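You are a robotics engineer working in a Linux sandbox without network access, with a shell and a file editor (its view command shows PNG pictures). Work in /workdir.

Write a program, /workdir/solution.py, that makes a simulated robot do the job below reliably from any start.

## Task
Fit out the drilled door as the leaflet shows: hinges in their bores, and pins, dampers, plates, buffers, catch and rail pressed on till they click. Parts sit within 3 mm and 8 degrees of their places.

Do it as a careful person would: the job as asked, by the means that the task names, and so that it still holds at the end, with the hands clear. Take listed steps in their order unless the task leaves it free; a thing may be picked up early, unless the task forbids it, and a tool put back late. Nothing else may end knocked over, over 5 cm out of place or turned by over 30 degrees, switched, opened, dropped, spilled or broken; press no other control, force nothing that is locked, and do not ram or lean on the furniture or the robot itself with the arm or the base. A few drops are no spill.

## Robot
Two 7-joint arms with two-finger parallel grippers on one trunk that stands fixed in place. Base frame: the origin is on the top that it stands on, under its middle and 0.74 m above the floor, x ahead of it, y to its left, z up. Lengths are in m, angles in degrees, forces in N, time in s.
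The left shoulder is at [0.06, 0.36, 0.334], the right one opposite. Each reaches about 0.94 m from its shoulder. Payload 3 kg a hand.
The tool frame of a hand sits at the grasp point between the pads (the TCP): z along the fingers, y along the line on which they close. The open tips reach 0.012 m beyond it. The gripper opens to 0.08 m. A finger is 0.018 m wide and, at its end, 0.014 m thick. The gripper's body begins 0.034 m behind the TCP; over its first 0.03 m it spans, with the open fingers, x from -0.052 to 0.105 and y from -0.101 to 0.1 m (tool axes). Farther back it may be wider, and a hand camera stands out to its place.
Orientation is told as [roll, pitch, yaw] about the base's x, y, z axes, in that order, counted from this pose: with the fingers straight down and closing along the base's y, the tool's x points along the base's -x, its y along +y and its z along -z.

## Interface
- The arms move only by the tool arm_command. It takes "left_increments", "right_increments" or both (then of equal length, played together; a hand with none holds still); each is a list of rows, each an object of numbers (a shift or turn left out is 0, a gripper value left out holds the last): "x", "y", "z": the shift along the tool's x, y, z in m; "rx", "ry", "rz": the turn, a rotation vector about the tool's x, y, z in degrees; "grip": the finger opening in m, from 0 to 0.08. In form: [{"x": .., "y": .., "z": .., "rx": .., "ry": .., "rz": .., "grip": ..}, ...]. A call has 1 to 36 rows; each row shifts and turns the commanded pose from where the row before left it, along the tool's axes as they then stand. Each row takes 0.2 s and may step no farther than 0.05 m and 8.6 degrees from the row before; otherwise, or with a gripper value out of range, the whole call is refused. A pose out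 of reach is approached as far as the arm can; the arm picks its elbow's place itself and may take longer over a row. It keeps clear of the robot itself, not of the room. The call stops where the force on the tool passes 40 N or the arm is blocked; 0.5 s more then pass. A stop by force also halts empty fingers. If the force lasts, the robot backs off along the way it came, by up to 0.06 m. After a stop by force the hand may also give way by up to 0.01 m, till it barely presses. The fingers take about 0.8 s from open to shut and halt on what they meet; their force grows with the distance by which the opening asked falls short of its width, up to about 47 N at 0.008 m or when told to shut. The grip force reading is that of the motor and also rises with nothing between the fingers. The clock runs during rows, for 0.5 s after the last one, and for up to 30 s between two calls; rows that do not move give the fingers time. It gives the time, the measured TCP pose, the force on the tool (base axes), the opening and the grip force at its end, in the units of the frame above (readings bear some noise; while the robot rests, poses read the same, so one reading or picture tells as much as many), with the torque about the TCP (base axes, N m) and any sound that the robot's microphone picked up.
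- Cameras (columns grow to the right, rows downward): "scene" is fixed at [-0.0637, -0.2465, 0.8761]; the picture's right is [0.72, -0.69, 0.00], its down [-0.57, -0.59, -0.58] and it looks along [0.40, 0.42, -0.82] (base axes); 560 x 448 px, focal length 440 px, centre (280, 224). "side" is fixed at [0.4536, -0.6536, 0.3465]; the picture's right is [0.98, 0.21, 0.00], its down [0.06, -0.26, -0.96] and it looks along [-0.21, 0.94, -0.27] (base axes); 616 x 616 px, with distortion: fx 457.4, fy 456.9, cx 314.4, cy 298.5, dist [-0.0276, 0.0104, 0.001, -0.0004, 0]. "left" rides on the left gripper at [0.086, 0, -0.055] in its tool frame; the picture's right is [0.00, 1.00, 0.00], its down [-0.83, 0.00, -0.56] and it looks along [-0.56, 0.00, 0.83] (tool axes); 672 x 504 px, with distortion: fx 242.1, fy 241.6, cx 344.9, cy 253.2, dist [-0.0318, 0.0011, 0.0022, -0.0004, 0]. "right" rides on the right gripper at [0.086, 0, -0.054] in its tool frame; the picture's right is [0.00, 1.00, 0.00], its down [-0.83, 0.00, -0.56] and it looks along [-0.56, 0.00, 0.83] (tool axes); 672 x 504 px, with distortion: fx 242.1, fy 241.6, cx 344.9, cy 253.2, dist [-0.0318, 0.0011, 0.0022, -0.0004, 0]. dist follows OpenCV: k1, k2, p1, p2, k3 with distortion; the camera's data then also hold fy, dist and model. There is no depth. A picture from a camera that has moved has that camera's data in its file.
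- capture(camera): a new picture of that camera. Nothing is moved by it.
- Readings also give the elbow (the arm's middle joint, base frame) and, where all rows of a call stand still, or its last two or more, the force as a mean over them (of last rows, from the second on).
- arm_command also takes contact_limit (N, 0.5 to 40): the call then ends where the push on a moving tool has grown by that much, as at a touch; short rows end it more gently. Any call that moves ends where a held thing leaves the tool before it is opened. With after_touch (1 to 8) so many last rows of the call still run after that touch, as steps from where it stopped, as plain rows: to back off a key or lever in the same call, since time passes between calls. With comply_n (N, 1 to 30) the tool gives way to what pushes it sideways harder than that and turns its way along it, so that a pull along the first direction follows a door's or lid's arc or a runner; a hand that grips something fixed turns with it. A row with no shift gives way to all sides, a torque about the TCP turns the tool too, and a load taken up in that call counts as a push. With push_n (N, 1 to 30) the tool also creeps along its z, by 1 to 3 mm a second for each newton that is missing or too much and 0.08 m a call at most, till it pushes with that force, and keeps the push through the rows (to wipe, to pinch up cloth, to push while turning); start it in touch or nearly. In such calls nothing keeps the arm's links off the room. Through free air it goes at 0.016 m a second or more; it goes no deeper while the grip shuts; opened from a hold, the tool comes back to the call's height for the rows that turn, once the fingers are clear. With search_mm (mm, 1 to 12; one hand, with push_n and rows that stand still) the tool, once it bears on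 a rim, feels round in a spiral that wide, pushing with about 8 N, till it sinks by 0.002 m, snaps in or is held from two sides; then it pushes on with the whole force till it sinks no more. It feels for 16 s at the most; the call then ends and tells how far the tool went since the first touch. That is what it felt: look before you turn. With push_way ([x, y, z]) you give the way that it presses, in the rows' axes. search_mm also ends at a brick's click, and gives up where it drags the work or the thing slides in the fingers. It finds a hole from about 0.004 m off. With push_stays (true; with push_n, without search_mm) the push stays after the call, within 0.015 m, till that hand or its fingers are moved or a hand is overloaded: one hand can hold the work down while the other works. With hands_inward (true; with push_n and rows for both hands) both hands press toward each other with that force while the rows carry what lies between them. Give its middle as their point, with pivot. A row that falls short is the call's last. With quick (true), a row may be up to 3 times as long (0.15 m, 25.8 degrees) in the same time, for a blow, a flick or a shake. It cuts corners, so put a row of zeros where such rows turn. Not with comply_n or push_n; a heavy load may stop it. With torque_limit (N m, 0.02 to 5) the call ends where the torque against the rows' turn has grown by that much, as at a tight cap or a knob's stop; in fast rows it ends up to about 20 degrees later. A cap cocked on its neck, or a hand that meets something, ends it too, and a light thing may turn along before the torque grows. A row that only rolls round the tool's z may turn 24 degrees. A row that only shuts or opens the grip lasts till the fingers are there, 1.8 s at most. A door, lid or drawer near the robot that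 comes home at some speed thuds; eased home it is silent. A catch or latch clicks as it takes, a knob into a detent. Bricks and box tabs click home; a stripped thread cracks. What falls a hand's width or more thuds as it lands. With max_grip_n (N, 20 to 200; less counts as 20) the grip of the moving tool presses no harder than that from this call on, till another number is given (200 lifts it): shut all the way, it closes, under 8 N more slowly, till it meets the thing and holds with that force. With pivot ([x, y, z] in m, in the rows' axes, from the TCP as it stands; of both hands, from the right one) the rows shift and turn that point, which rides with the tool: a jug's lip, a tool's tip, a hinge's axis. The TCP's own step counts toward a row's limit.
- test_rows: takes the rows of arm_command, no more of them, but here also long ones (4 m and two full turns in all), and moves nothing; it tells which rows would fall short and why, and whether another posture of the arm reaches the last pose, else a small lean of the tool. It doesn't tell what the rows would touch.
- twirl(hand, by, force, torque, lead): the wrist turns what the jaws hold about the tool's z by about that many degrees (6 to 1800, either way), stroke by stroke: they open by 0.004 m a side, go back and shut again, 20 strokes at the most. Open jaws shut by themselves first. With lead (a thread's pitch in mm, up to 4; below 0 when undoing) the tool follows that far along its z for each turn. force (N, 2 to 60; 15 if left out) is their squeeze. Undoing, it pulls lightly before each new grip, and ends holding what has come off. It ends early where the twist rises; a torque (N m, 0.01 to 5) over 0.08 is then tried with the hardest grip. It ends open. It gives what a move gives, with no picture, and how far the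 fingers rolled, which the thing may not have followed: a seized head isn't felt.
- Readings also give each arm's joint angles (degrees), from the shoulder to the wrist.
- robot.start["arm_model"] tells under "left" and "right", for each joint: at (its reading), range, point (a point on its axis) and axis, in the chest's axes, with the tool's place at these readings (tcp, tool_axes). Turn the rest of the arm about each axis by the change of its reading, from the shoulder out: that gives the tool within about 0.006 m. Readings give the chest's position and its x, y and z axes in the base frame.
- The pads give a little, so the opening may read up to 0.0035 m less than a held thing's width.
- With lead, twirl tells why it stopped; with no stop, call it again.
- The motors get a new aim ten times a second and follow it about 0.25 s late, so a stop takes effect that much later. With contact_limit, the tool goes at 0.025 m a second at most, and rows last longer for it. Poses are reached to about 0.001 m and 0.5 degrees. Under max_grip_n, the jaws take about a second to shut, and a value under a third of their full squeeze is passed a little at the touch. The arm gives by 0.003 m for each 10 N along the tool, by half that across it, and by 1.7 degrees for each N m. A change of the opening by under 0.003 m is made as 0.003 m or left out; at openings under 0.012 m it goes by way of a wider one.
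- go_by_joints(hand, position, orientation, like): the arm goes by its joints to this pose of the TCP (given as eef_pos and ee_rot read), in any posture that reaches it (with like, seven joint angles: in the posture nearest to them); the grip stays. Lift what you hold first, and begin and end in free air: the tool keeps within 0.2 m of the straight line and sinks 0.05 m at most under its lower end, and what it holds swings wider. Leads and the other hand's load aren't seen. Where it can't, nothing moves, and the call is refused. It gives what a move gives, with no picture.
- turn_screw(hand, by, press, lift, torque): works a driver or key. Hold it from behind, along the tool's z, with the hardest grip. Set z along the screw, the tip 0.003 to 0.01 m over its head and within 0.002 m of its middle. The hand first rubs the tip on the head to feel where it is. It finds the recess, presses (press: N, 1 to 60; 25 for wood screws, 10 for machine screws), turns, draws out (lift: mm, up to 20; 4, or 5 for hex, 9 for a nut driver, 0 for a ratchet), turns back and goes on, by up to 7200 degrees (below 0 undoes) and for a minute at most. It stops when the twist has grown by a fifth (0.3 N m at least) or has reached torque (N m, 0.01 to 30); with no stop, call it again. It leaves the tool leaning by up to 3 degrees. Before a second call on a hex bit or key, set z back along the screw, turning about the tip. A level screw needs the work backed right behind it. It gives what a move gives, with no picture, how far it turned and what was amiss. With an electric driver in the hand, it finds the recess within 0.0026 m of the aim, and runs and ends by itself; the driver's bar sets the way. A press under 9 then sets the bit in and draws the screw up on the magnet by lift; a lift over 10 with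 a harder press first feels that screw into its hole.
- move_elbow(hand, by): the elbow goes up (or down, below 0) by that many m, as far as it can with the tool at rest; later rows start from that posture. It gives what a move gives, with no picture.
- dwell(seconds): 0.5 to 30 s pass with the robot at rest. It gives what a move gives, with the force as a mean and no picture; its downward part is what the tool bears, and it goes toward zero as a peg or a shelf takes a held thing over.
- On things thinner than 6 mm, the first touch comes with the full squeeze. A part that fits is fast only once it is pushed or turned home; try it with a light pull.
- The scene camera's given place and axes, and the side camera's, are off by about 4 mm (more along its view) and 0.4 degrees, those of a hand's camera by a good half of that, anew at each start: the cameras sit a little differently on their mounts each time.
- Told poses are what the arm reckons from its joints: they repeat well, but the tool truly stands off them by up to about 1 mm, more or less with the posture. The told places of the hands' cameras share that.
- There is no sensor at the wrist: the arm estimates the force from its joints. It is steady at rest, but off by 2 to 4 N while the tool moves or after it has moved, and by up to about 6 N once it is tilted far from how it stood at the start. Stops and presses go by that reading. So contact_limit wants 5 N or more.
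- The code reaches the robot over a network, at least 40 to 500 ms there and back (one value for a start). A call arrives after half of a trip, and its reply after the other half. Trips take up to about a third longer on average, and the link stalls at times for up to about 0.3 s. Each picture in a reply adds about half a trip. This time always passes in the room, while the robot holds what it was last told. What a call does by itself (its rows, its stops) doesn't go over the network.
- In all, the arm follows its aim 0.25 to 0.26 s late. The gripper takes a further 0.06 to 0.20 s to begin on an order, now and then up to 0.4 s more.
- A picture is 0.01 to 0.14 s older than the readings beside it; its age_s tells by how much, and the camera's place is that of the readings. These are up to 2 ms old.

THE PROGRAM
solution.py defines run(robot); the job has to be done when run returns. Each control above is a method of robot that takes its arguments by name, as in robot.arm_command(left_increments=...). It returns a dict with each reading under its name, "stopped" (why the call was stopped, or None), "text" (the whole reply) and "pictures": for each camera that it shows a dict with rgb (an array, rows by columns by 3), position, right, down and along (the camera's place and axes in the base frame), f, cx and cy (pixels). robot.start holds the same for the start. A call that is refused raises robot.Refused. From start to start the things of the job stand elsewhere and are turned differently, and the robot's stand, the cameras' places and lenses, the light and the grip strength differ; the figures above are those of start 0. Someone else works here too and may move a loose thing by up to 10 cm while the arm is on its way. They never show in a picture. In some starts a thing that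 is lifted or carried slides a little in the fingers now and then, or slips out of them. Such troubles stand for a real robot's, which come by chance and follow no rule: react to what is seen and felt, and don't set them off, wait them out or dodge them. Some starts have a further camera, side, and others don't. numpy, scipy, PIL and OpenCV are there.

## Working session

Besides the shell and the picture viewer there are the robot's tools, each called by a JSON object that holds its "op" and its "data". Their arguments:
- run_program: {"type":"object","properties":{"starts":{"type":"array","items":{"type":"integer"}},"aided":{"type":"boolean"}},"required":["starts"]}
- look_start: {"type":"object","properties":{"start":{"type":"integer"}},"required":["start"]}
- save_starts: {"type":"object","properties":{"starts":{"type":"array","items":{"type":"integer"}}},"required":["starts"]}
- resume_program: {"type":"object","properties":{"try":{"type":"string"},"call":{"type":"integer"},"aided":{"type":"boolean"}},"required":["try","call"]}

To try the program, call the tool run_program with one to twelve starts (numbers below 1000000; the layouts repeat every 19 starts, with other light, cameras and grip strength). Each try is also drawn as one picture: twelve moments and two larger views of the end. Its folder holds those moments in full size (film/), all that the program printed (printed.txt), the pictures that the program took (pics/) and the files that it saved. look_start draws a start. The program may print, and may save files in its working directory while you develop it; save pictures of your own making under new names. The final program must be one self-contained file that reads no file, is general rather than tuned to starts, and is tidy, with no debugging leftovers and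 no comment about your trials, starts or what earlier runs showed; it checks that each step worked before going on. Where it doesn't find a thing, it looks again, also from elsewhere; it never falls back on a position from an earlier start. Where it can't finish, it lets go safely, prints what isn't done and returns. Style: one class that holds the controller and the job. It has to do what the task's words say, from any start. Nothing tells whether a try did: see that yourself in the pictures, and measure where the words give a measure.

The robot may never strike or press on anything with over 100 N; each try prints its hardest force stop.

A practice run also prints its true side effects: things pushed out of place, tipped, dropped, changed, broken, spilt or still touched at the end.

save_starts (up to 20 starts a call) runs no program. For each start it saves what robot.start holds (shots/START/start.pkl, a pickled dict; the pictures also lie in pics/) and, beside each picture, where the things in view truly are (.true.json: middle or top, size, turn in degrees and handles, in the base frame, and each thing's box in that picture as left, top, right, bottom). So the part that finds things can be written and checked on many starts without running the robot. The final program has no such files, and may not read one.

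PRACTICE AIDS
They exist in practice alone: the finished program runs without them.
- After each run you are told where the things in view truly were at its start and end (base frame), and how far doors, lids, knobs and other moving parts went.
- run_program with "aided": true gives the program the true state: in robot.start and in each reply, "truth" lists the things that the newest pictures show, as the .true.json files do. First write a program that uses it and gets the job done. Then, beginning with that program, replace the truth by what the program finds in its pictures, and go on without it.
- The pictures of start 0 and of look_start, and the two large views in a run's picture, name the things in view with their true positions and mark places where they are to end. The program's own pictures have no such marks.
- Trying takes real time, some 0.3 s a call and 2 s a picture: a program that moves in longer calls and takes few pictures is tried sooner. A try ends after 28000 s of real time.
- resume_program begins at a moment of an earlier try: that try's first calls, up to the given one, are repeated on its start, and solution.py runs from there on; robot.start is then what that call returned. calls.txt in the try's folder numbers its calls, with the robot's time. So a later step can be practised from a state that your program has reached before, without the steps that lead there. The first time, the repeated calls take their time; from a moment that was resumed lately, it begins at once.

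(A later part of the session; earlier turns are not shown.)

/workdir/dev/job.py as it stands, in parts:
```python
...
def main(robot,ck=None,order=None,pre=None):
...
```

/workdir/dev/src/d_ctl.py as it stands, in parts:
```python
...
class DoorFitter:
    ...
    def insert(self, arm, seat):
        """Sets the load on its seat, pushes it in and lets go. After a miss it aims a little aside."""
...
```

```bash
cd /workdir/dev/src; cat b_things.py; cat ../job.py ../launcher.py ../ev.sh ../lg.sh
```

```text
from a_geo import *


# ---------------------------------------------------------------- the things

def at(x=0.0, y=0.0, z=0.0):
    return shift([x, y, z])


def line(a, b, step):
    """Edge samples: rows of point, direction and length."""
    a, b = np.array([a, b], float)
    count = max(1, round(norm(b - a) / step))
    points = a + np.outer((np.arange(count) + 0.5) / count, b - a)
    return np.c_[points, np.tile(np.r_[unit(b - a), norm(b - a) / count], (count, 1))]


def ring(radius, pose, step=1.5):
    count = max(12, round(2 * np.pi * radius / step))
    spokes = pose @ turn(Z, np.arange(count) * 360 / count) @ shift(radius * X)
    return np.c_[spokes[:, :3, 3], spokes[:, :3, 1], np.full(count, 2 * np.pi * radius / count)]


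def rectangle(x, y, pose, step=1.5):
    corners = put(pose, [[x, y, 0], [-x, y, 0], [-x, -y, 0], [x, -y, 0]])
    return np.vstack([line(corners[i - 1], corners[i], step) for i in range(4)])


def shape(name, solids, marks=(), step=1.5, unseen=(), spots=(), rests=(), shaft=0, pinches=(), presses=None,
          turns=1, travel=0):
    """A rigid thing's model.

    Marks are edges beside those of the solids; unseen solids have no edges. Spots are (point, the way
    it faces, tint). Rests are the directions that can point down when it lies loose. It looks the same
    in so many turns about its z, and goes home by travel from where it first meets its seat.
    """
    edges = list(marks)
    for solid in solids:
        pose, (x, y, z, is_round) = np.r_[solid[:3], [[0, 0, 0, 1]]], solid[3]
        for end in (pose @ at(z=z), pose @ at(z=-z)):
            edges.append(ring(x, end, step) if is_round else rectangle(x, y, end, step))
        if not is_round:
            edges += [line(*put(pose, [[a, b, -z], [a, b, z]]), step) for a in (x, -x) for b in (y, -y)]
    edges = np.vstack(edges)
    middle = (edges[:, :3].min(0) + edges[:, :3].max(0)) / 2
    every_solid = np.array([*solids, *unseen])
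    radius = norm(edges[:, :3] - middle, axis=1).max()
    return Record(name=name, solids=every_solid, turned=[s for s in solids if s[3, 3]], edges=edges, step=step,
                  middle=middle, radius=radius, evidence=0.9 * min(radius, 45), spots=spots, rests=rests,
                  shaft=shaft, travel=travel or shaft, symmetry=turn(Z, np.arange(turns) * 360 / turns),
                  flip=shift(middle) @ turn(X, 180) @ shift(-middle), presses=presses,
                  grasps=np.concatenate([grasps(every_solid, *pinch) for pinch in pinches]) if pinches else None)


GRASP = np.dtype([("pose", float, (4, 4)), ("width", float), ("opening", float), ("use", int), ("cost", float)])
MOVING, PASSING, FITTING, DRAGGING = range(4)
ON_X, ON_Z = turn(Z, 90), turn(X, 90)


def listed(poses, width, opening, cost, use=MOVING):
    found = np.zeros(len(poses), GRASP)
    found["pose"], found["width"], found["opening"], found["use"], found["cost"] = poses, width, opening, use, cost
    return found


def grasps(solids, pinch, width, use, cost=0.0):
    """The ways to close the fingers on a point along the y of the pinch, and what they are good for."""
    on_pad = np.array([[x, 0, z] for x in (0, 5.5, -5.5) for z in (8.5, 3.5)])
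    poses = combine(pinch, turn(Z, [0, 180]), turn(Y, np.arange(0, 360, 15)), shift(-on_pad))
    found = listed(poses, width, width + SPREAD, cost + np.tile(0.08 * abs(on_pad).sum(1), 48), use)
    way_in = place(at(z=-12), hand_solids(width + SPREAD))
    return found[clearance(place(poses, np.concatenate([hand_solids(width + 4), way_in])), solids, 2.0) > 1.4]


def pushes(spot, opening, leans=()):
    """The ways to set the fingertips on a spot that faces up: squarely, or leaning with their edge on it."""
    poses, costs = [DOWN], [0]
    for lean, beyond, side in product(leans, (0, 2.5, 5), (1, -1)):
        poses.append(at(side * beyond) @ DOWN @ turn(Y, side * lean) @ at(side * 9))
        costs.append(0.3 + beyond * lean / 50 + 0.3 * (beyond == 0))
    return listed(combine(spot, turn(Z, [0, 180]), poses, at(z=-12)), opening, opening, costs * 2)


def rough_grasps(form, pose, traits):
    """Grasps of a part at this pose, each by its yaw, pitch, roll, the part's place on the pads and the play."""
    yaw, pitch, roll, across, depth, play = traits.T
    tools = turn(Z, yaw) @ DOWN @ turn(Y, pitch) @ turn(X, roll)
    tools = inv(pose) @ shift(put(pose, form.middle + 3 * Z * (form.shaft > 0))) @ tools
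    solids = place(inv(tools), form.solids)
    x, y, z = np.moveaxis(abs(solids[..., 1, :3]) * solids[..., 3, :3], 2, 0)
    half = z + np.where(solids[..., 3, 3] > 0, np.hypot(x, y), x + y)
    low, high = (solids[..., 1, 3] - half).min(1), (solids[..., 1, 3] + half).max(1)
    cost = (0.03 * across ** 2 + 0.015 * depth ** 2 + 0.1 * (high - low - np.min(high - low)) + (roll / 12) ** 2
            + 0.15 * (SPREAD - play) ** 2 + 100 * (high - low > 70))
    return listed(tools @ shift(np.c_[-across, (low + high) / 2, -depth]), high - low, high - low + play, cost)


def breed(judge, low, high, random):
    """Rows of traits that the judge finds little fault with. The first trait is a yaw, which is kept varied."""
    low, high = np.r_[-180, low], np.r_[180, high]
    traits = random.uniform(low, high, (4000, len(low)))
    for scatter in 0.15, 0.1, 0.07, 0.05, 0.03, 0.02:
        order = np.argsort(judge(traits))
        best = np.concatenate([order[(traits[order, 0] + 180) // 20 == sector][:5] for sector in range(18)])
        traits = traits[best] + random.normal(0, scatter, (14, len(best), len(low))) * np.minimum(high - low, 85)
        traits = np.clip(traits.reshape(-1, len(low)), low, high)
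    return traits[np.argsort(judge(traits))]


def tight_grasps(form, pose, obstacles, random):
    """Grasps from all sides that fit into a tight place; they are only good for moving the part."""
    def faults(traits):
        found = rough_grasps(form, pose, traits)
        tools, hands = pose @ found["pose"], hands_of(found)
        gap = np.min([clearance(place(tools @ at(z=z), hands), obstacles, 3.0) for z in (0, -20)], 0)
        gap = np.minimum(gap, clearance(place(found["pose"], PALM[:3]), form.solids, 5.0) - 2)
        return 0.25 * found["cost"] + (traits[:, 1] / 70) ** 2 - gap - np.minimum(gap, 1)

    return rough_grasps(form, pose, breed(faults, [-40, -20, -6.5, 3, 3], [45, 20, 6.5, 10, SPREAD], random))


def strokes(spot, pull, obstacles, random):
    """Trails of tool poses along which the shut fingertips stay on a spot that lags behind a level pull."""
    def trails(traits):
        yaw, pitch, roll, touch = *traits[:, :3].T, traits[:, 3:]
        tools = shift(spot) @ turn(Z, yaw) @ DOWN @ turn(Y, pitch) @ turn(X, roll) @ shift(-np.c_[touch, 12 + 0 * yaw])
        way = pull @ tools[:, :3, :2] + 1e-9
        share = np.minimum(1.7 * (([9, 14] + np.sign(way) * touch) / abs(way)).min(1), 1)
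        return shift(np.linspace(0, np.outer(share, pull), 3)) @ tools

    def faults(traits):
        tools = trails(traits)
        gap = clearance(place(tools, hand_solids(0)), obstacles, 3.0).min(0)
        return (traits[:, 1] / 50) ** 2 - gap - np.minimum(gap, 1.5) - norm(tools[2] - tools[0], axis=(1, 2)) / 12

    return trails(breed(faults, [-25, -12, -7, -11], [25, 12, 7, 11], random))


def hands_of(grasps, margin=0):
    """The solids of the open hand for each grasp, with a margin round the palm."""
    return np.concatenate([fingers(grasps["opening"]), np.tile(grown(PALM, margin), (len(grasps), 1, 1, 1))], 1)


DARK, ORANGE, BLUE = range(3)


def peg(name, radii, heights, tint, *rests):
    """A shaft with a head on it, by the radii and the upper ends of the shaft, the head and its crown."""
    (thin, wide, crown), (shaft, rim, length) = radii, heights
    return shape(name, [cylinder(thin, 1.2, shaft), cylinder(wide, shaft, rim)],
                 [ring(thin - 1.4, at(), 1), ring(crown, at(z=length), 1)], step=1.0,
                 unseen=[cylinder(thin - 1.4, 0, 1.2), cylinder(crown, rim, length)], rests=(-Z, Z, X, *rests),
                 shaft=shaft, turns=24, spots=[([0, 0, z], 0 * Z, tint) for z in (4, shaft, shaft + 3)],
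                 pinches=[(at(z=rim - 2.4), 2 * wide, FITTING), (at(z=shaft - 5), 2 * thin, PASSING),
                          (at(z=shaft - 6.3), 2 * thin, PASSING, 0.4)],
                 presses=pushes(at(z=length), 0, (1, 6, 12, 20, 27)))


TABLE = box(-300, 900, -1000, 1000, -100, 0)
TRUNK = [cylinder(48, 0, 95), box(-95, 62, -40, 40, 90, 122), cylinder(28, 0, 900, at(z=100) @ turn(Y, -14.5))]
BOARD = shape("board", [box(-135, 135, -254, -226, 0, 16), box(-85, 85, -329, -301, 0, 16),
                        box(-140, -112, -329, -301, 0, 16)],
              [ring(3.8 if x < 50 else 2.7, at(x, -240, 16)) for x in range(-115, 116, 46)]
              + [ring(4.8, at(-126, -315, 16)), rectangle(153, 378, at(), 4), rectangle(155, 380, at(z=-9), 4)],
              step=4, unseen=[box(-155, 155, -380, 380, -9, 0)])
DOOR = shape("door", [box(-110, 110, -180, 180, -18, 0)],
             [ring(radius, at(x, y * side)) for x, y, radius in (
                 (87.5, 105, 17.3), (81.5, 129, 3.8), (81.5, 81, 3.8), (-25, 64, 3.7), (-90, 155, 2.5))
              for side in (1, -1)] + [ring(4.8, at(-88))], step=4)
SHEET = turn(Y, -60)
LEAFLET = shape("leaflet", [box(8, 305, -210, 210, -1, 0, SHEET)],
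                [rectangle(43.5, y, SHEET @ at(x, side * y), 4) for x, y, side in (
                    (58.5, 100.5, 1), (58.5, 100.5, -1), (232.5, 100.5, 1), (232.5, 100.5, -1), (145.5, 50.2, 1),
                    (145.5, 50.2, -1))] + [rectangle(34, 56, SHEET @ at(53, -101), 2)],
                step=8, unseen=[box(0, 305, -210, 210, -150, -1, SHEET)])

HINGE = shape(
    "hinge", [cylinder(17, 0, 12), box(-15, 3, -33, 33, 12, 13.5), box(-3.8, 16.3, -10.2, 10.2, 13.5, 21.3),
              box(3.3, 14.7, -7.7, 7.7, 21.3, 69.3)],
    [ring(4, at(-6, y, 13.5)) for y in (24, -24)] + [ring(2.6, at(3.3, 0, z) @ turn(Y, 90)) for z in (33, 57)],
    rests=(-Z, [1, 0, 0.035], [-1, 0, 0.3], [0.7, 0.7, 0.1], [0.7, -0.7, 0.1], [-0.5, 0.75, 0.4], [-0.5, -0.75, 0.4]),
    pinches=[(at(9, 0, 60), 16, FITTING), (at(9, 0, 60) @ ON_X, 12, FITTING, 0.5), (at(9, 0, 34), 16, PASSING),
             (at(9, 0, 34) @ ON_X, 12, PASSING), (at(0, 0, 6), 34, PASSING, 1)], travel=12)
DAMPER = shape(
    "damper", [box(-8.75, 8.75, -10.75, 10.75, 0, 22), box(-21.65, -8.75, -8.6, 8.6, 0.5, 21.2)],
    [rectangle(6, 8, at(z=z)) for z in (0, 22)] + [ring(4.65, at(-15.6, 0, 22.1))],
    spots=[([-15.6, 0, 22], Z, BLUE)] * 4 + [([0, 0, 22], Z, DARK), ([0, 0, 0], -Z, DARK)],
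    rests=(-Z, Z, X, -X, Y, -Y), travel=48, presses=pushes(at(z=22), 18.5),
    pinches=[(at(0, 0, 16), 21.5, FITTING), (at(-6.5, 0, 17) @ ON_X, 30.5, FITTING, 1), (at(0, 0, 4.5), 21.5, PASSING),
             (at(-15, 0, 10.5), 17, PASSING), (at(-6.5, 0, 4.5) @ ON_X, 30.5, PASSING), (at(-5, 0, 11) @ ON_Z, 22, PASSING)])
PLATE = shape(
    "plate", [box(-8.85, 8.85, -10.85, 10.85, 0, 24), box(8.85, 11.5, -25.8, 25.8, 3.7, 20.3)],
    [rectangle(6, 8, at(z=z)) for z in (0, 24)] + [ring(3.75, at(8.7, y, 12) @ turn(Y, 90)) for y in (18.5, -18.5)],
    spots=[([0, 0, 24], Z, DARK), ([0, 0, 0], -Z, DARK)] * 2,
    rests=(-Z, Z, X, -X, [-0.66, 0.75, 0], [-0.66, -0.75, 0]), travel=26, presses=pushes(at(z=24), 18.5),
    pinches=[(at(-2.5, 0, 18.5), 21.5, FITTING), (at(1.5, 0, 17) @ ON_X, 20.5, FITTING), (at(-2.5, 0, 4.5), 21.5, PASSING),
             (at(-2.5, 0, 12) @ ON_Z, 24, PASSING)] + [(at(10.25, y, 12) @ ON_X, 3, PASSING, 1) for y in (20, -20)])
HELD_PLATE = Record(**{**vars(PLATE), "spots": ()})
PIN = peg("pin", (3.5, 5.9, 5.2), (12.3, 21.1, 21.7), DARK)
BUFFER = peg("buffer", (2.1, 6.9, 5.5), (9.1, 18.5, 19.6), ORANGE, [0.85, 0, 0.53])
CATCH = peg("catch", (4.2, 8.85, 5.55), (12, 19.9, 21.4), BLUE)
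BAR = at(z=45) @ ACROSS
RAIL = shape(
    "rail", [cylinder(6, -81.2, 81.2, BAR)] + [
        cylinder(radius, z0, z1, at(y=y)) for y in (64, -64) for radius, z0, z1 in ((3.5, 2.4, 11), (5.5, 11, 40))],
    [ring(5.2, BAR @ at(z=z), 2.5) for z in (82, -82)] + [ring(2, at(0, y, 0.3)) for y in (64, -64)],
    unseen=[cylinder(5.2, -82, 82, BAR)] + [cylinder(2, 0.3, 2.4, at(y=y)) for y in (64, -64)],
    step=2.5, rests=(X,), shaft=11, turns=2, presses=pushes(at(z=51) @ ON_X, 0),
    pinches=[(at(z=45) @ turn(Y, 17) @ ON_X, 12, FITTING), (at(0, 64, 26) @ ON_X, 11, PASSING),
             (at(0, 64, 26), 11, PASSING), (at(0, 35, 45) @ turn(Y, 6) @ ON_Z, 12, PASSING)])
# The rail is fitted with the hand leaning aside and its camera above the bar, so that it sees a post.
RAIL.grasps["use"][(RAIL.grasps["pose"] @ CAMERA)[:, 2, 3] < 65] = PASSING
SMALL_PARTS = (HINGE, DAMPER, PLATE, PIN, BUFFER, CATCH)

CUPS = [at(87.5, y, -12) for y in (105, -105)]
SEATS = ([(HINGE, cup) for cup in CUPS] + [(PIN, cup @ at(-6, y, 1.5)) for cup in CUPS for y in (24, -24)]
         + [(DAMPER, cup @ at(9, 0, 22)) for cup in CUPS] + [(PLATE, cup @ at(9, 0, 44)) for cup in CUPS]
         + [(BUFFER, at(-90, y, -9)) for y in (155, -155)] + [(CATCH, at(-88, 0, -12)), (RAIL, at(-25, 0, -11))])
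from dv import *
import traceback
def main(robot,ck=None,order=None,pre=None):
    try:
        if not ck:
            c=Dev(Spy(robot))
            if order: c.seats=[c.seats[i] for i in order]
            if pre: pre(c)
            return c.run()
        c=Dev.resume(Spy(robot),'/workdir/runs/'+ck); c.note(robot.start)
        if pre: pre(c)
        try:
            if order: c.seats=[c.seats[i] for i in order]+[s for i,s in enumerate(c.seats) if i not in order and s.done]
            c.fill_seats()
        except Setback as e: print('Stopped',e)
        c.finish()
    except Exception: traceback.print_exc(file=sys.stdout)
import sys; sys.path.insert(0,'/workdir/dev')
from job import main
def run(robot): main(robot)
#!/bin/bash
# ev.sh RUN: event overview
awk '/^#[0-9]/{n=$1;t=$2} /SETBACK|SEATED|PRESSED|pushed|searched|height|REFUSED|hinge off|plans/{print n,t,$0}' /workdir/runs/$1/log.txt | sed -e 's/  */ /g' -e 's/np.float64//g' -e 's/it found no way there.*like.://' -e "s/plans \([a-z]*\) .*/plan \1/" | awk '{if($3=="height"||$3=="pushed"||$3=="searched"||$3=="plan"){$1="";$2=""; printf "%s;",$0} else print $0}' | sed 's/  */ /g' | cut -c1-${W:-200}
#!/bin/bash
# lg.sh run [from call] [to call]: compact log
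awk -v a=${2:-0} -v b=${3:-99999} '/^#[0-9]/{n=substr($1,2)+0} n>=a&&n<=b' /workdir/runs/$1*/log.txt | sed -e "s,stops so far[^|]*,," -e 's/ q \[[^]]*\]//' -e 's/np.float64//g' -e 's/  */ /g' -e 's/\[ /[/g' -e 's/head pan, tilt: \[[^]]*\]//' -e 's/stopped in row/row/' -e 's/ w[0-9]* / /' -e "s/'contact_limit'/cl/" | cut -c1-${W:-190}
```

```bash
cd /workdir/dev/src; cat c_vis.py
```

```text
from b_things import *


# ---------------------------------------------------------------- seeing

def make_view(picture, correction, screens):
    axes = Rotation.from_matrix(np.transpose([picture[key] for key in ("right", "down", "along")])).as_rotvec(degrees=True)
    told = shift(1000 * np.array(picture["position"])) @ turn(axes)
    rgb = picture["rgb"].astype(np.float32)
    smooth = cv2.GaussianBlur(np.log(rgb + 25), (0, 0), 0.9)
    du, dv = (cv2.Sobel(smooth, -1, *order, scale=1 / 8) for order in ((1, 0), (0, 1)))
    tensor = np.dstack([(du * du - dv * dv).mean(2), (2 * du * dv).mean(2)])
    white = np.median(rgb[-50:], axis=(0, 1))
    red, green, blue = np.moveaxis(cv2.GaussianBlur(rgb, (0, 0), 0.7) * (white.mean() / white) + 8, 2, 0)
    hue, tinge = np.log(red / blue), np.log(green * green / red / blue)
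    tints = np.dstack([np.minimum((80 - green) / 20, (0.3 - tinge) / 0.15) - np.maximum(abs(hue) - 0.3, 0) * 5,
                       (hue - 0.55) / 0.35, np.minimum(-hue - 0.35, np.log(blue / green)) / 0.25]).clip(0, 1)
    return Record(told=told, pose=told @ correction, rgb=rgb, tensor=tensor, tints=tints, screens=screens,
                  noise=np.sqrt(np.median(norm(tensor, axis=2))), distortion=picture.get("dist", np.zeros(5)),
                  focus=np.array([picture["f"], picture.get("fy", picture["f"])]),
                  centre=np.array([picture["cx"], picture["cy"]]))


def project(view, points):
    local = (points - view.pose[:3, 3]) @ view.pose[:3, :3]
    x, y = np.moveaxis(np.clip(local[..., :2] / np.maximum(local[..., 2:], 1e-3), -2, 2), -1, 0)
    k1, k2, p1, p2, k3 = view.distortion
    r = x * x + y * y
    gain = 1 + r * (k1 + r * (k2 + r * k3))
    return np.stack([x * gain + 2 * p1 * x * y + p2 * (r + 2 * x * x),
                     y * gain + 2 * p2 * x * y + p1 * (r + 2 * y * y)], -1) * view.focus + view.centre


def sample(image, pixels):
    return cv2.remap(image, pixels.astype(np.float32), None, cv2.INTER_LINEAR)


def in_sight(view, points, screens):
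    pixels = project(view, points)
    inside = ((pixels > 6) & (pixels < np.array(view.rgb.shape[1::-1]) - 7)).all(-1)
    eye, screens = view.pose[:3, 3], np.concatenate([view.screens, np.reshape(screens, (-1, 4, 4))])
    if inside.any():
        middle = points[inside].mean(0)
        spread, way = norm(points[inside] - middle, axis=1).max(), eye - middle
        along = np.clip((screens[:, :3, 3] - middle) @ way / (way @ way), 0, 1)[:, None]
        near = norm(screens[:, :3, 3] - middle - along * way, axis=1) < spread + norm(screens[:, 3, :3], axis=1)
        inside[inside] = ~blocked(points[inside], eye, screens[near])
    return inside


def outline(form, poses, view, screens, every=1):
    """The edge samples of a shape at several poses, and which of them the view shows."""
    eyes = put(inv(poses), view.pose[None, :3, 3])
    edges = [np.broadcast_to(form.edges, (len(poses),) + form.edges.shape)]
    for solid in form.turned:
        x, y, _ = np.moveaxis((eyes - solid[:3, 3]) @ solid[:3, :3], 2, 0)
        flank = line(*np.outer([-1, 1], solid[:3, 2] * solid[3, 2]) + solid[:3, 3], form.step)
        for side in (1, -1):
            angle = np.arctan2(y, x) + side * np.arccos(np.minimum(1, solid[3, 0] / np.hypot(x, y)))
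            offset = solid[3, 0] * np.stack([np.cos(angle), np.sin(angle)], 2) @ solid[:3, :2].T
            edges.append(flank + np.pad(offset, ((0, 0), (0, 0), (0, 4))))
    edges = np.concatenate(edges, 1)[:, ::every]
    own = edges[..., :3].reshape(-1, 3)
    shown = ~blocked(own, np.repeat(eyes[:, 0], edges.shape[1], 0), form.solids).reshape(edges.shape[:2])
    points, ways = put(poses, edges[..., :3]), edges[..., 3:6] @ poses[:, :3, :3].transpose(0, 2, 1)
    shown[shown] = in_sight(view, points[shown], screens)
    pixels = project(view, points)
    normals = unit((project(view, points + ways / 2) - pixels)[..., ::-1] * [1, -1])
    lengths = every * edges[..., 6] * norm(np.cross(ways, unit(view.pose[:3, 3] - points)), axis=2)
    return points, pixels, normals, lengths * shown


def nearest_edges(view, pixels, normals, sigma):
    """For each sample, the offset in pixels of the likeliest picture edge, and the trust in it."""
    steps = np.arange(-2.5 * sigma - 1, 2.5 * sigma + 1.01, 0.5)
    tensor = sample(view.tensor, pixels[:, None] + steps[:, None] * normals[:, None])
    energy = norm(tensor, axis=2) + 1e-12
    u, v = normals.T[..., None]
    aligned = np.maximum((tensor[..., 0] * (u * u - v * v) + tensor[..., 1] * 2 * u * v) / energy, 0)[:, 1:-1]
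    before, peak, after = np.sqrt([energy[:, :-2], energy[:, 1:-1], energy[:, 2:]])
    offset = steps[1:-1] + np.clip((before - after) / np.minimum(before - 2 * peak + after, -1e-9) / 4, -0.5, 0.5)
    trust = ((peak >= before) & (peak > after)) * aligned ** 2 * np.exp(-(offset / sigma) ** 2 / 2) / (
        1 + (3 * view.noise / peak) ** 2)
    best = np.arange(len(pixels)), trust.argmax(1)
    return offset[best], trust[best]


def fit(form, pose, views, screens, slack=(20, 20, 20, 30, 30, 30), sigmas=(3, 2, 1.5, 1.2, 1, 0.8, 0.8),
        frame=None, calibrate=False):
    """Moves a shape onto the edges in the views.

    Slack is how far it is expected to shift and turn: in the base's axes about its middle, or in
    the given frame. With calibrate, the mounting of the camera is corrected too.
    Gives the pose, and the matched and the visible edge length.
    """
    stiffness = 1 / np.square(tuple(slack) + ((4, 4, 6, 0.6, 0.6, 0.6) if calibrate else (1e-4,) * 6))
    total, axes = np.zeros(12), np.eye(3) if frame is None else frame[:3, :3]
    for sigma in sigmas:
        pivot = put(pose, form.middle) if frame is None else frame[:3, 3]
        matrix, pull, matched, visible = np.diag(stiffness), -stiffness * total, 0, 0
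        for view in views:
            edges = outline(form, pose[None], view, screens)
            points, pixels, normals, lengths = (part[edges[3] > 0] for part in edges)
            if len(points):
                offset, trust = nearest_edges(view, pixels, normals, sigma)
                slope = 10 * ((project(view, points + np.eye(3)[:, None] / 10) - pixels) * normals).sum(2).T
                rows = np.c_[slope @ axes, np.radians(np.cross(points - pivot, slope)) @ axes,
                             -slope @ view.pose[:3, :3],
                             -np.radians(np.cross(points - view.pose[:3, 3], slope)) @ view.pose[:3, :3]]
                matrix += rows.T @ (rows * trust[:, None])
                pull += rows.T @ (trust * offset)
                matched, visible = matched + trust @ lengths, visible + lengths.sum()
        change = np.linalg.solve(matrix, pull)
        total += change
        pose = shift(pivot + axes @ change[:3]) @ turn(axes @ change[3:6]) @ shift(-pivot) @ pose
        for view in views if calibrate else ():
            view.pose = view.pose @ shift(change[6:9]) @ turn(change[9:])
    return pose, matched, visible


def colouring(form, poses, view, screens, nudges=np.zeros((1, 2))):
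    """How well the tints in the view agree with the shape's spots, for each pose and each nudge in pixels."""
    score = np.zeros((len(poses), len(nudges)))
    for point, facing, tint in form.spots:
        points = put(poses, [point])[:, 0]
        faces = (poses[:, :3, :3] @ facing * unit(view.pose[:3, 3] - points)).sum(1) >= 0.25 * norm(facing)
        seen = sample(view.tints, project(view, points)[:, None] + nudges)[..., tint]
        score += (faces & in_sight(view, points, screens))[:, None] * 24 * (seen - 0.65)
    return score


def sharpness(view, point):
    """The view's pixels per mm at a point."""
    return view.focus[0] / norm(view.pose[:3, 3] - point)


def sweep(form, poses, shifts, views, screens, tolerance):
    """A coarse score for each of the poses, moved by each of the small shifts."""
    middle, scores = put(poses, [form.middle]).mean((0, 1)), 0
    for view in views:
        _, pixels, normals, lengths = outline(form, poses, view, screens, every=1 + len(form.edges) // 130)
        nudges = project(view, middle + shifts) - project(view, middle)
        energy = norm(view.tensor, axis=2) + 1e-12
        strength = energy / (energy + (5 * view.noise) ** 2)
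        angle = np.arctan2(view.tensor[..., 1], view.tensor[..., 0])
        size = 2 * int(tolerance * sharpness(view, middle) / 2 + 0.5) + 1
        maps = np.array([cv2.blur(cv2.dilate(strength * np.maximum(np.cos(angle - k * np.pi / 4), 0) ** 2,
                                             np.ones((size, size))), (size, size)) for k in range(8)], np.float32)
        way = np.round(np.arctan2(normals[..., 1], normals[..., 0]) * 8 / np.pi).astype(int) % 8
        i, j = np.nonzero(lengths)
        stride = [1, maps.shape[2]]
        index = way[i, j] * maps[0].size + np.round(pixels[i, j]).astype(int) @ stride
        score = colouring(form, poses, view, screens, nudges)
        for k, nudge in enumerate(np.round(nudges).astype(int) @ stride):
            score[:, k] += np.bincount(i, lengths[i, j] * (maps.take(index + nudge, mode="clip") - 0.45), len(poses))
        scores = scores + score / len(views)
    return scores


def rating(form, pose, views, screens):
    """How strongly the views speak for a shape at a pose, in mm of edge."""
    total = 0
    for view in views:
        _, pixels, normals, lengths = (part[0] for part in outline(form, pose[None], view, screens))
        total += lengths @ (nearest_edges(view, pixels, normals, 1.3)[1] - 0.3)
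        total += colouring(form, pose[None], view, screens).item()
    return total / len(views)


def scan(form, guess, frame, spread, views, screens, random, toll=0):
    """The best (rating, pose) of many round a guess, for a shiny thing whose reflections mimic edges.

    Spread is how far it may be shifted and turned in the frame; each such distance from the guess costs the toll.
    """
    def judged(pose):
        pose = fit(form, pose, views, screens, np.divide(spread, 3), (2, 1.5, 1.2, 1, 0.8), frame)[0]
        move = inv(frame) @ pose @ inv(guess) @ frame
        return rating(form, pose, views, screens) - toll * norm(np.r_[move[:3, 3], turn_vector(move)] / spread), pose

    readings = [judged(guess)]
    for scale in 1, 1, 0.5, 0.5, 0.25:
        moves = random.normal(0, scale, (300, 6)) * spread
        poses = random.choice([pose for _, pose in readings], 300)
        poses = frame @ shift(moves[:, :3]) @ turn(moves[:, 3:]) @ inv(frame) @ poses
        scores = sweep(form, poses, np.zeros((1, 3)), views, screens, 1 + scale)[:, 0]
        readings += [judged(pose) for pose in poses[np.argsort(-scores)[:8]]]
        readings = sorted(readings, key=lambda reading: -reading[0])[:3]
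    return readings[0]


def floor(points, solids):
    """The height of the highest of the upright solids under each point."""
    local = (points - solids[:, None, :3, 3]) @ solids[:, :3, :3]
    under = (abs(local[..., :2]) <= solids[:, 3:, :2]).all(2)
    return (under * (solids[:, 2, 3:] + solids[:, 3, 2:3])).max(0)


def resting_poses(form, spot, supports):
    """Poses in which the shape could rest about a spot: flat, leaning over a step, or stuck in a hole."""
    around = spot + put(turn(Z, np.arange(0, 360, 45)), [[0.8 * form.radius, 0, 0]])[:, 0]
    heights = floor(around, supports)
    downhill = (heights.mean() - heights) @ (around - spot)
    leans = [(np.eye(4), height) for height in np.unique(np.round(np.r_[heights, floor(spot[None], supports)]))]
    if np.ptp(heights) > 3 and not form.shaft:
        leans.append((turn(unit(np.cross(Z, downhill)), 22), heights.min()))
    groups = []
    for down, (lean, height) in product(form.rests, leans):
        upright = np.eye(4)
        upright[:3, :3] = Rotation.align_vectors([-Z], [down])[0].as_matrix()
        is_round = len(form.turned) == 2 and abs(down[2]) == 1
        poses = lean @ turn(Z, np.arange(0, 1 if is_round else 360, 10.0)) @ upright @ shift(-form.middle)
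        lowest = put(poses, form.edges[:, :3])[..., 2].min(1)
        groups.append(shift(spot * [1, 1, 0] + np.outer(height - lowest, Z)) @ poses)
        if form.shaft and down[2] == -1 and height > 20:
            groups += [at(z=-depth) @ groups[-1] for depth in (form.shaft / 2, form.shaft)]
    return groups


def recognise(forms, spot, views, supports, screens, reach=12, coarse=1, hints=()):
    """The likeliest (rating, shape, pose) readings of the thing near a spot, best first."""
    shifts = grid(reach, reach, 2 * coarse).reshape(-1, 3)
    shifts = shifts[norm(shifts, axis=1) <= reach + coarse]
    guesses = []
    for form in forms:
        groups = resting_poses(form, spot, supports)
        scores = sweep(form, np.concatenate(groups), shifts, views, screens, 1.5 * coarse)
        best = []
        for poses, score in zip(groups, np.split(scores, np.cumsum([len(poses) for poses in groups]))):
            for _ in range(min(2, len(poses))):
                i, j = np.unravel_index(score.argmax(), score.shape)
                best.append((score[i, j], form, shift(shifts[j]) @ poses[i]))
                score[np.arange(i - 3, i + 4) % len(score)] = -np.inf
        guesses += sorted(best, key=lambda guess: -guess[0])[:6]
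    guesses.sort(key=lambda guess: -guess[0])
    readings = []
    for form, pose in [guess[1:] for guess in guesses[:8 // coarse]] + list(hints):
        pose = fit(form, pose, views, screens, (3 * coarse, 3 * coarse, 1.5, 4, 4, 8),
                   (5,) * (coarse - 1) + (2.5, 2, 1.5, 1.2, 1))[0]
        readings.append((rating(form, pose, views, screens), form, pose))
    return sorted(readings, key=lambda reading: -reading[0])


def without(view, things, screens):
    """A copy of the view that lacks the edges of known things."""
    known = np.zeros(view.tensor.shape, np.float32)
    for thing in things:
        _, pixels, normals, lengths = (part[0] for part in outline(thing.shape, thing.pose[None], view, screens))
        half = 0.7 * thing.shape.step * sharpness(view, thing.pose[:3, 3]) + 1
        for pixel, (u, v) in zip(pixels[lengths > 0], normals[lengths > 0]):
            ends = np.round([pixel + half * np.array([v, -u]), pixel - half * np.array([v, -u])]).astype(int)
            cv2.line(known, *ends.tolist(), (u * u - v * v, 2 * u * v), 7)
    alike = (known * view.tensor).sum(2, keepdims=True) > 0.5 * norm(view.tensor, axis=2, keepdims=True)
    return Record(**{**vars(view), "tensor": view.tensor * ~alike})


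def grid(half_x, half_y, step):
    """A table of level points about the origin."""
    x, y = (step * np.arange(-(half // step), half // step + 1) for half in (half_x, half_y))
    return np.stack(np.meshgrid(x, y, [0.0], indexing="ij"), -1)[:, :, 0]


def locate(form, guess, reach, views, screens):
    """The pose of a large shape that stands within reach of a guess, and the share of its edges that match."""
    poses = combine(shift(grid(*reach, 24)), guess, turn(Z, np.arange(-12, 13, 3)))
    shifts = grid(8, 8, 8).reshape(-1, 3)
    scores = sweep(form, poses, shifts, views, screens, 9)
    fits = [fit(form, shift(shifts[scores[i].argmax()]) @ poses[i], views, screens, (20, 20, 0.001, 0.001, 0.001, 5),
                (5, 5, 4, 3, 2.5, 2, 1.5, 1.5)) for i in np.argsort(-scores.max(1))[:5]]
    pose, matched, visible = max(fits, key=lambda result: result[1])
    return pose, matched / (visible + 100)


def prominence(points, views, screens):
    """How much each point of a table of points 3 mm apart stands out in all views, by each tint and by edges."""
    total, weights = 0, 0.05
    for view in views:
        energy, way = norm(view.tensor, axis=2), view.pose[:3, 3] - points
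        cues = sample(np.dstack([view.tints, energy / (energy + 0.045 ** 2)]), project(view, points))
        weight = (in_sight(view, points.reshape(-1, 3), screens).reshape(way.shape[:2])
                  * (view.focus[0] * way[..., 2] / (way ** 2).sum(2)) ** 2)[..., None]
        total, weights = total + weight * np.sqrt(cv2.GaussianBlur(cues, (0, 0), 1.2)), weights + weight
    cues = (total / weights) ** 2
    return np.dstack([cv2.GaussianBlur(cues[..., :3], (0, 0), 0.8), cv2.GaussianBlur(cues[..., 3], (0, 0), 3.5)])


def clearest(views, point, screens, count):
    """Those of the views that show a point and what is round it best."""
    around = point + grid(8, 8, 8).reshape(-1, 3)
    worth = np.array([in_sight(view, around, screens).mean() * sharpness(view, point)
                      * unit(view.pose[:3, 3] - point)[2] for view in views])
    return [views[i] for i in np.argsort(-worth)[:count] if worth[i] > 0.4 * worth.max()]


def settled(form, pose, up=Z):
    """The pose, made to lie flat if it nearly does. A plate's ends look alike: its top is taken to point up."""
    if form is PLATE and pose[:3, 2] @ up < 0:
        pose = pose @ form.flip
    for down in -Z, *form.rests:
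        lean = np.cross(pose[:3, :3] @ unit(down), -Z)
        if pose[2, :3] @ unit(down) < -0.995:
            pivot = put(pose, form.middle)
            return shift(pivot) @ turn(np.degrees(lean)) @ shift(-pivot) @ pose
    return pose


def discover(points, ground, views, supports, screens):
    """The (rating, shape, pose) of the small parts that the views show on the given ground."""
    readings = []
    kinds = ([PIN], [BUFFER], [CATCH], [HINGE, DAMPER, PLATE])
    for forms, score, least in zip(kinds, np.moveaxis(prominence(points, views, screens), 2, 0), (0.27, 0.3, 0.15, 0.27)):
        score = score * ground
        peaks = (score == cv2.dilate(score, np.ones((7, 7)))) & (score > least)
        for spot, peak in zip(points[peaks], score[peaks]):
            best = clearest(views, spot, screens, 4)
            found = recognise(forms, spot, best, supports, screens, 0.3 * forms[0].radius + 4)[:1] if best else []
            readings += found
    parts = []
    for rated, form, pose in sorted(readings, key=lambda reading: -reading[0]):
        if rated > form.evidence and all(clearance(place(pose, form.solids), place(other_pose, other.solids))
                                             > (-0.5 if other.shaft else 3) for _, other, other_pose in parts):
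            parts.append((rated, form, settled(form, pose)))
    return parts
```

```bash
cd /workdir; cat dev/dv.py | head -90; cat > solution.py <<'E'
import sys,os; sys.path.insert(0,'/workdir/dev')
from job import *
def run(robot):
    main(robot,order=[13])
E
```

```text
"""dev subclass: logging and recording"""
from devkit import *
from d_ctl import *
import inspect as insp
NAMES={'cup hinge':HINGE,'hinge damper':DAMPER,'cross plate':PLATE,'locking pin':PIN,'door buffer':BUFFER,'catch button':CATCH,'glove rail':RAIL}
SH={f.name:f for f in SMALL_PARTS+(RAIL,BOARD,DOOR,LEAFLET)}
class Dev(DoorFitter):
    k=0; save=True
    def log(s,*a,dump=None):
        s.robot.log('   ',*[round(float(x),2) if isinstance(x,np.floating) else x for x in a])
        if dump and s.save: pickle.dump(dump,open('d%03d.pkl'%s.k,'wb'))
    def capture(s,arm):
        r=s.robot.capture(camera=arm.name); s.k+=1
        own=s.body(arm); own=own[norm(own[:,:3,3]-put(arm.pose,CAMERA[:3,3]),axis=1)>50]
        scr=np.concatenate([own,s.body(s.other(arm))])
        tag='/'.join(f.function for f in insp.stack(0)[5:0:-1] if f.function not in('run','<listcomp>','observe','<module>','_run_code','_run_module_as_main','fill','advance'))
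        pic=dict(r['pictures'][arm.name])
        if s.save:
            pickle.dump(dict(pic=pic,screens=scr,arm=arm.name,tag=tag,T=arm.pose,q=arm.joints,opening=arm.opening,truth=r.get('truth'),corr=arm.correction,
             things=[(t.shape.name,t.pose) for t in s.things()],load=arm.load and (arm.load.shape.name,arm.load.pose)),open('v%03d.pkl'%s.k,'wb'))
        s.robot.log('    view',s.k,tag)
        return make_view(pic,arm.correction,scr)
    def compare(s,part):
        T=[t for t in s.robot.truth or () if NAMES.get(t['name']) is part.shape]
        if T:
            t=min(T,key=lambda t:norm(np.array(t['centre'])*1000-centre(part)))
            s.log('TRUTH',part.shape.name,np.array(t['centre'])*1000,'yaw',t['yaw'],'tilt',t['tilt'],'mine-true',centre(part)-np.array(t['centre'])*1000,'my tilt %.0f yaw %.0f'%(180-tilt(part.pose),np.degrees(np.arctan2(part.pose[1,0],part.pose[0,0]))-90))

    def checkpoint(s):
        if not s.save: return
        d={k:v for k,v in vars(s).items() if k!='robot'}
        with open('ck%04d.pkl'%s.robot.n,'wb') as f: P(f).dump(d)
        s.robot.log('    CHECKPOINT',s.robot.n)
    @classmethod
    def resume(cls,robot,path):
        s=cls.__new__(cls); s.__dict__.update(U(open(path,'rb')).load()); [vars(t).setdefault('misses',0) for t in s.seats]; s.robot=robot; robot.n=int(path[-8:-4]); return s
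class P(pickle.Pickler):
    def persistent_id(s,o): return o.name if isinstance(o,Record) and hasattr(o,'edges') else None
class U(pickle.Unpickler):
    def persistent_load(s,n): return SH[n]
```

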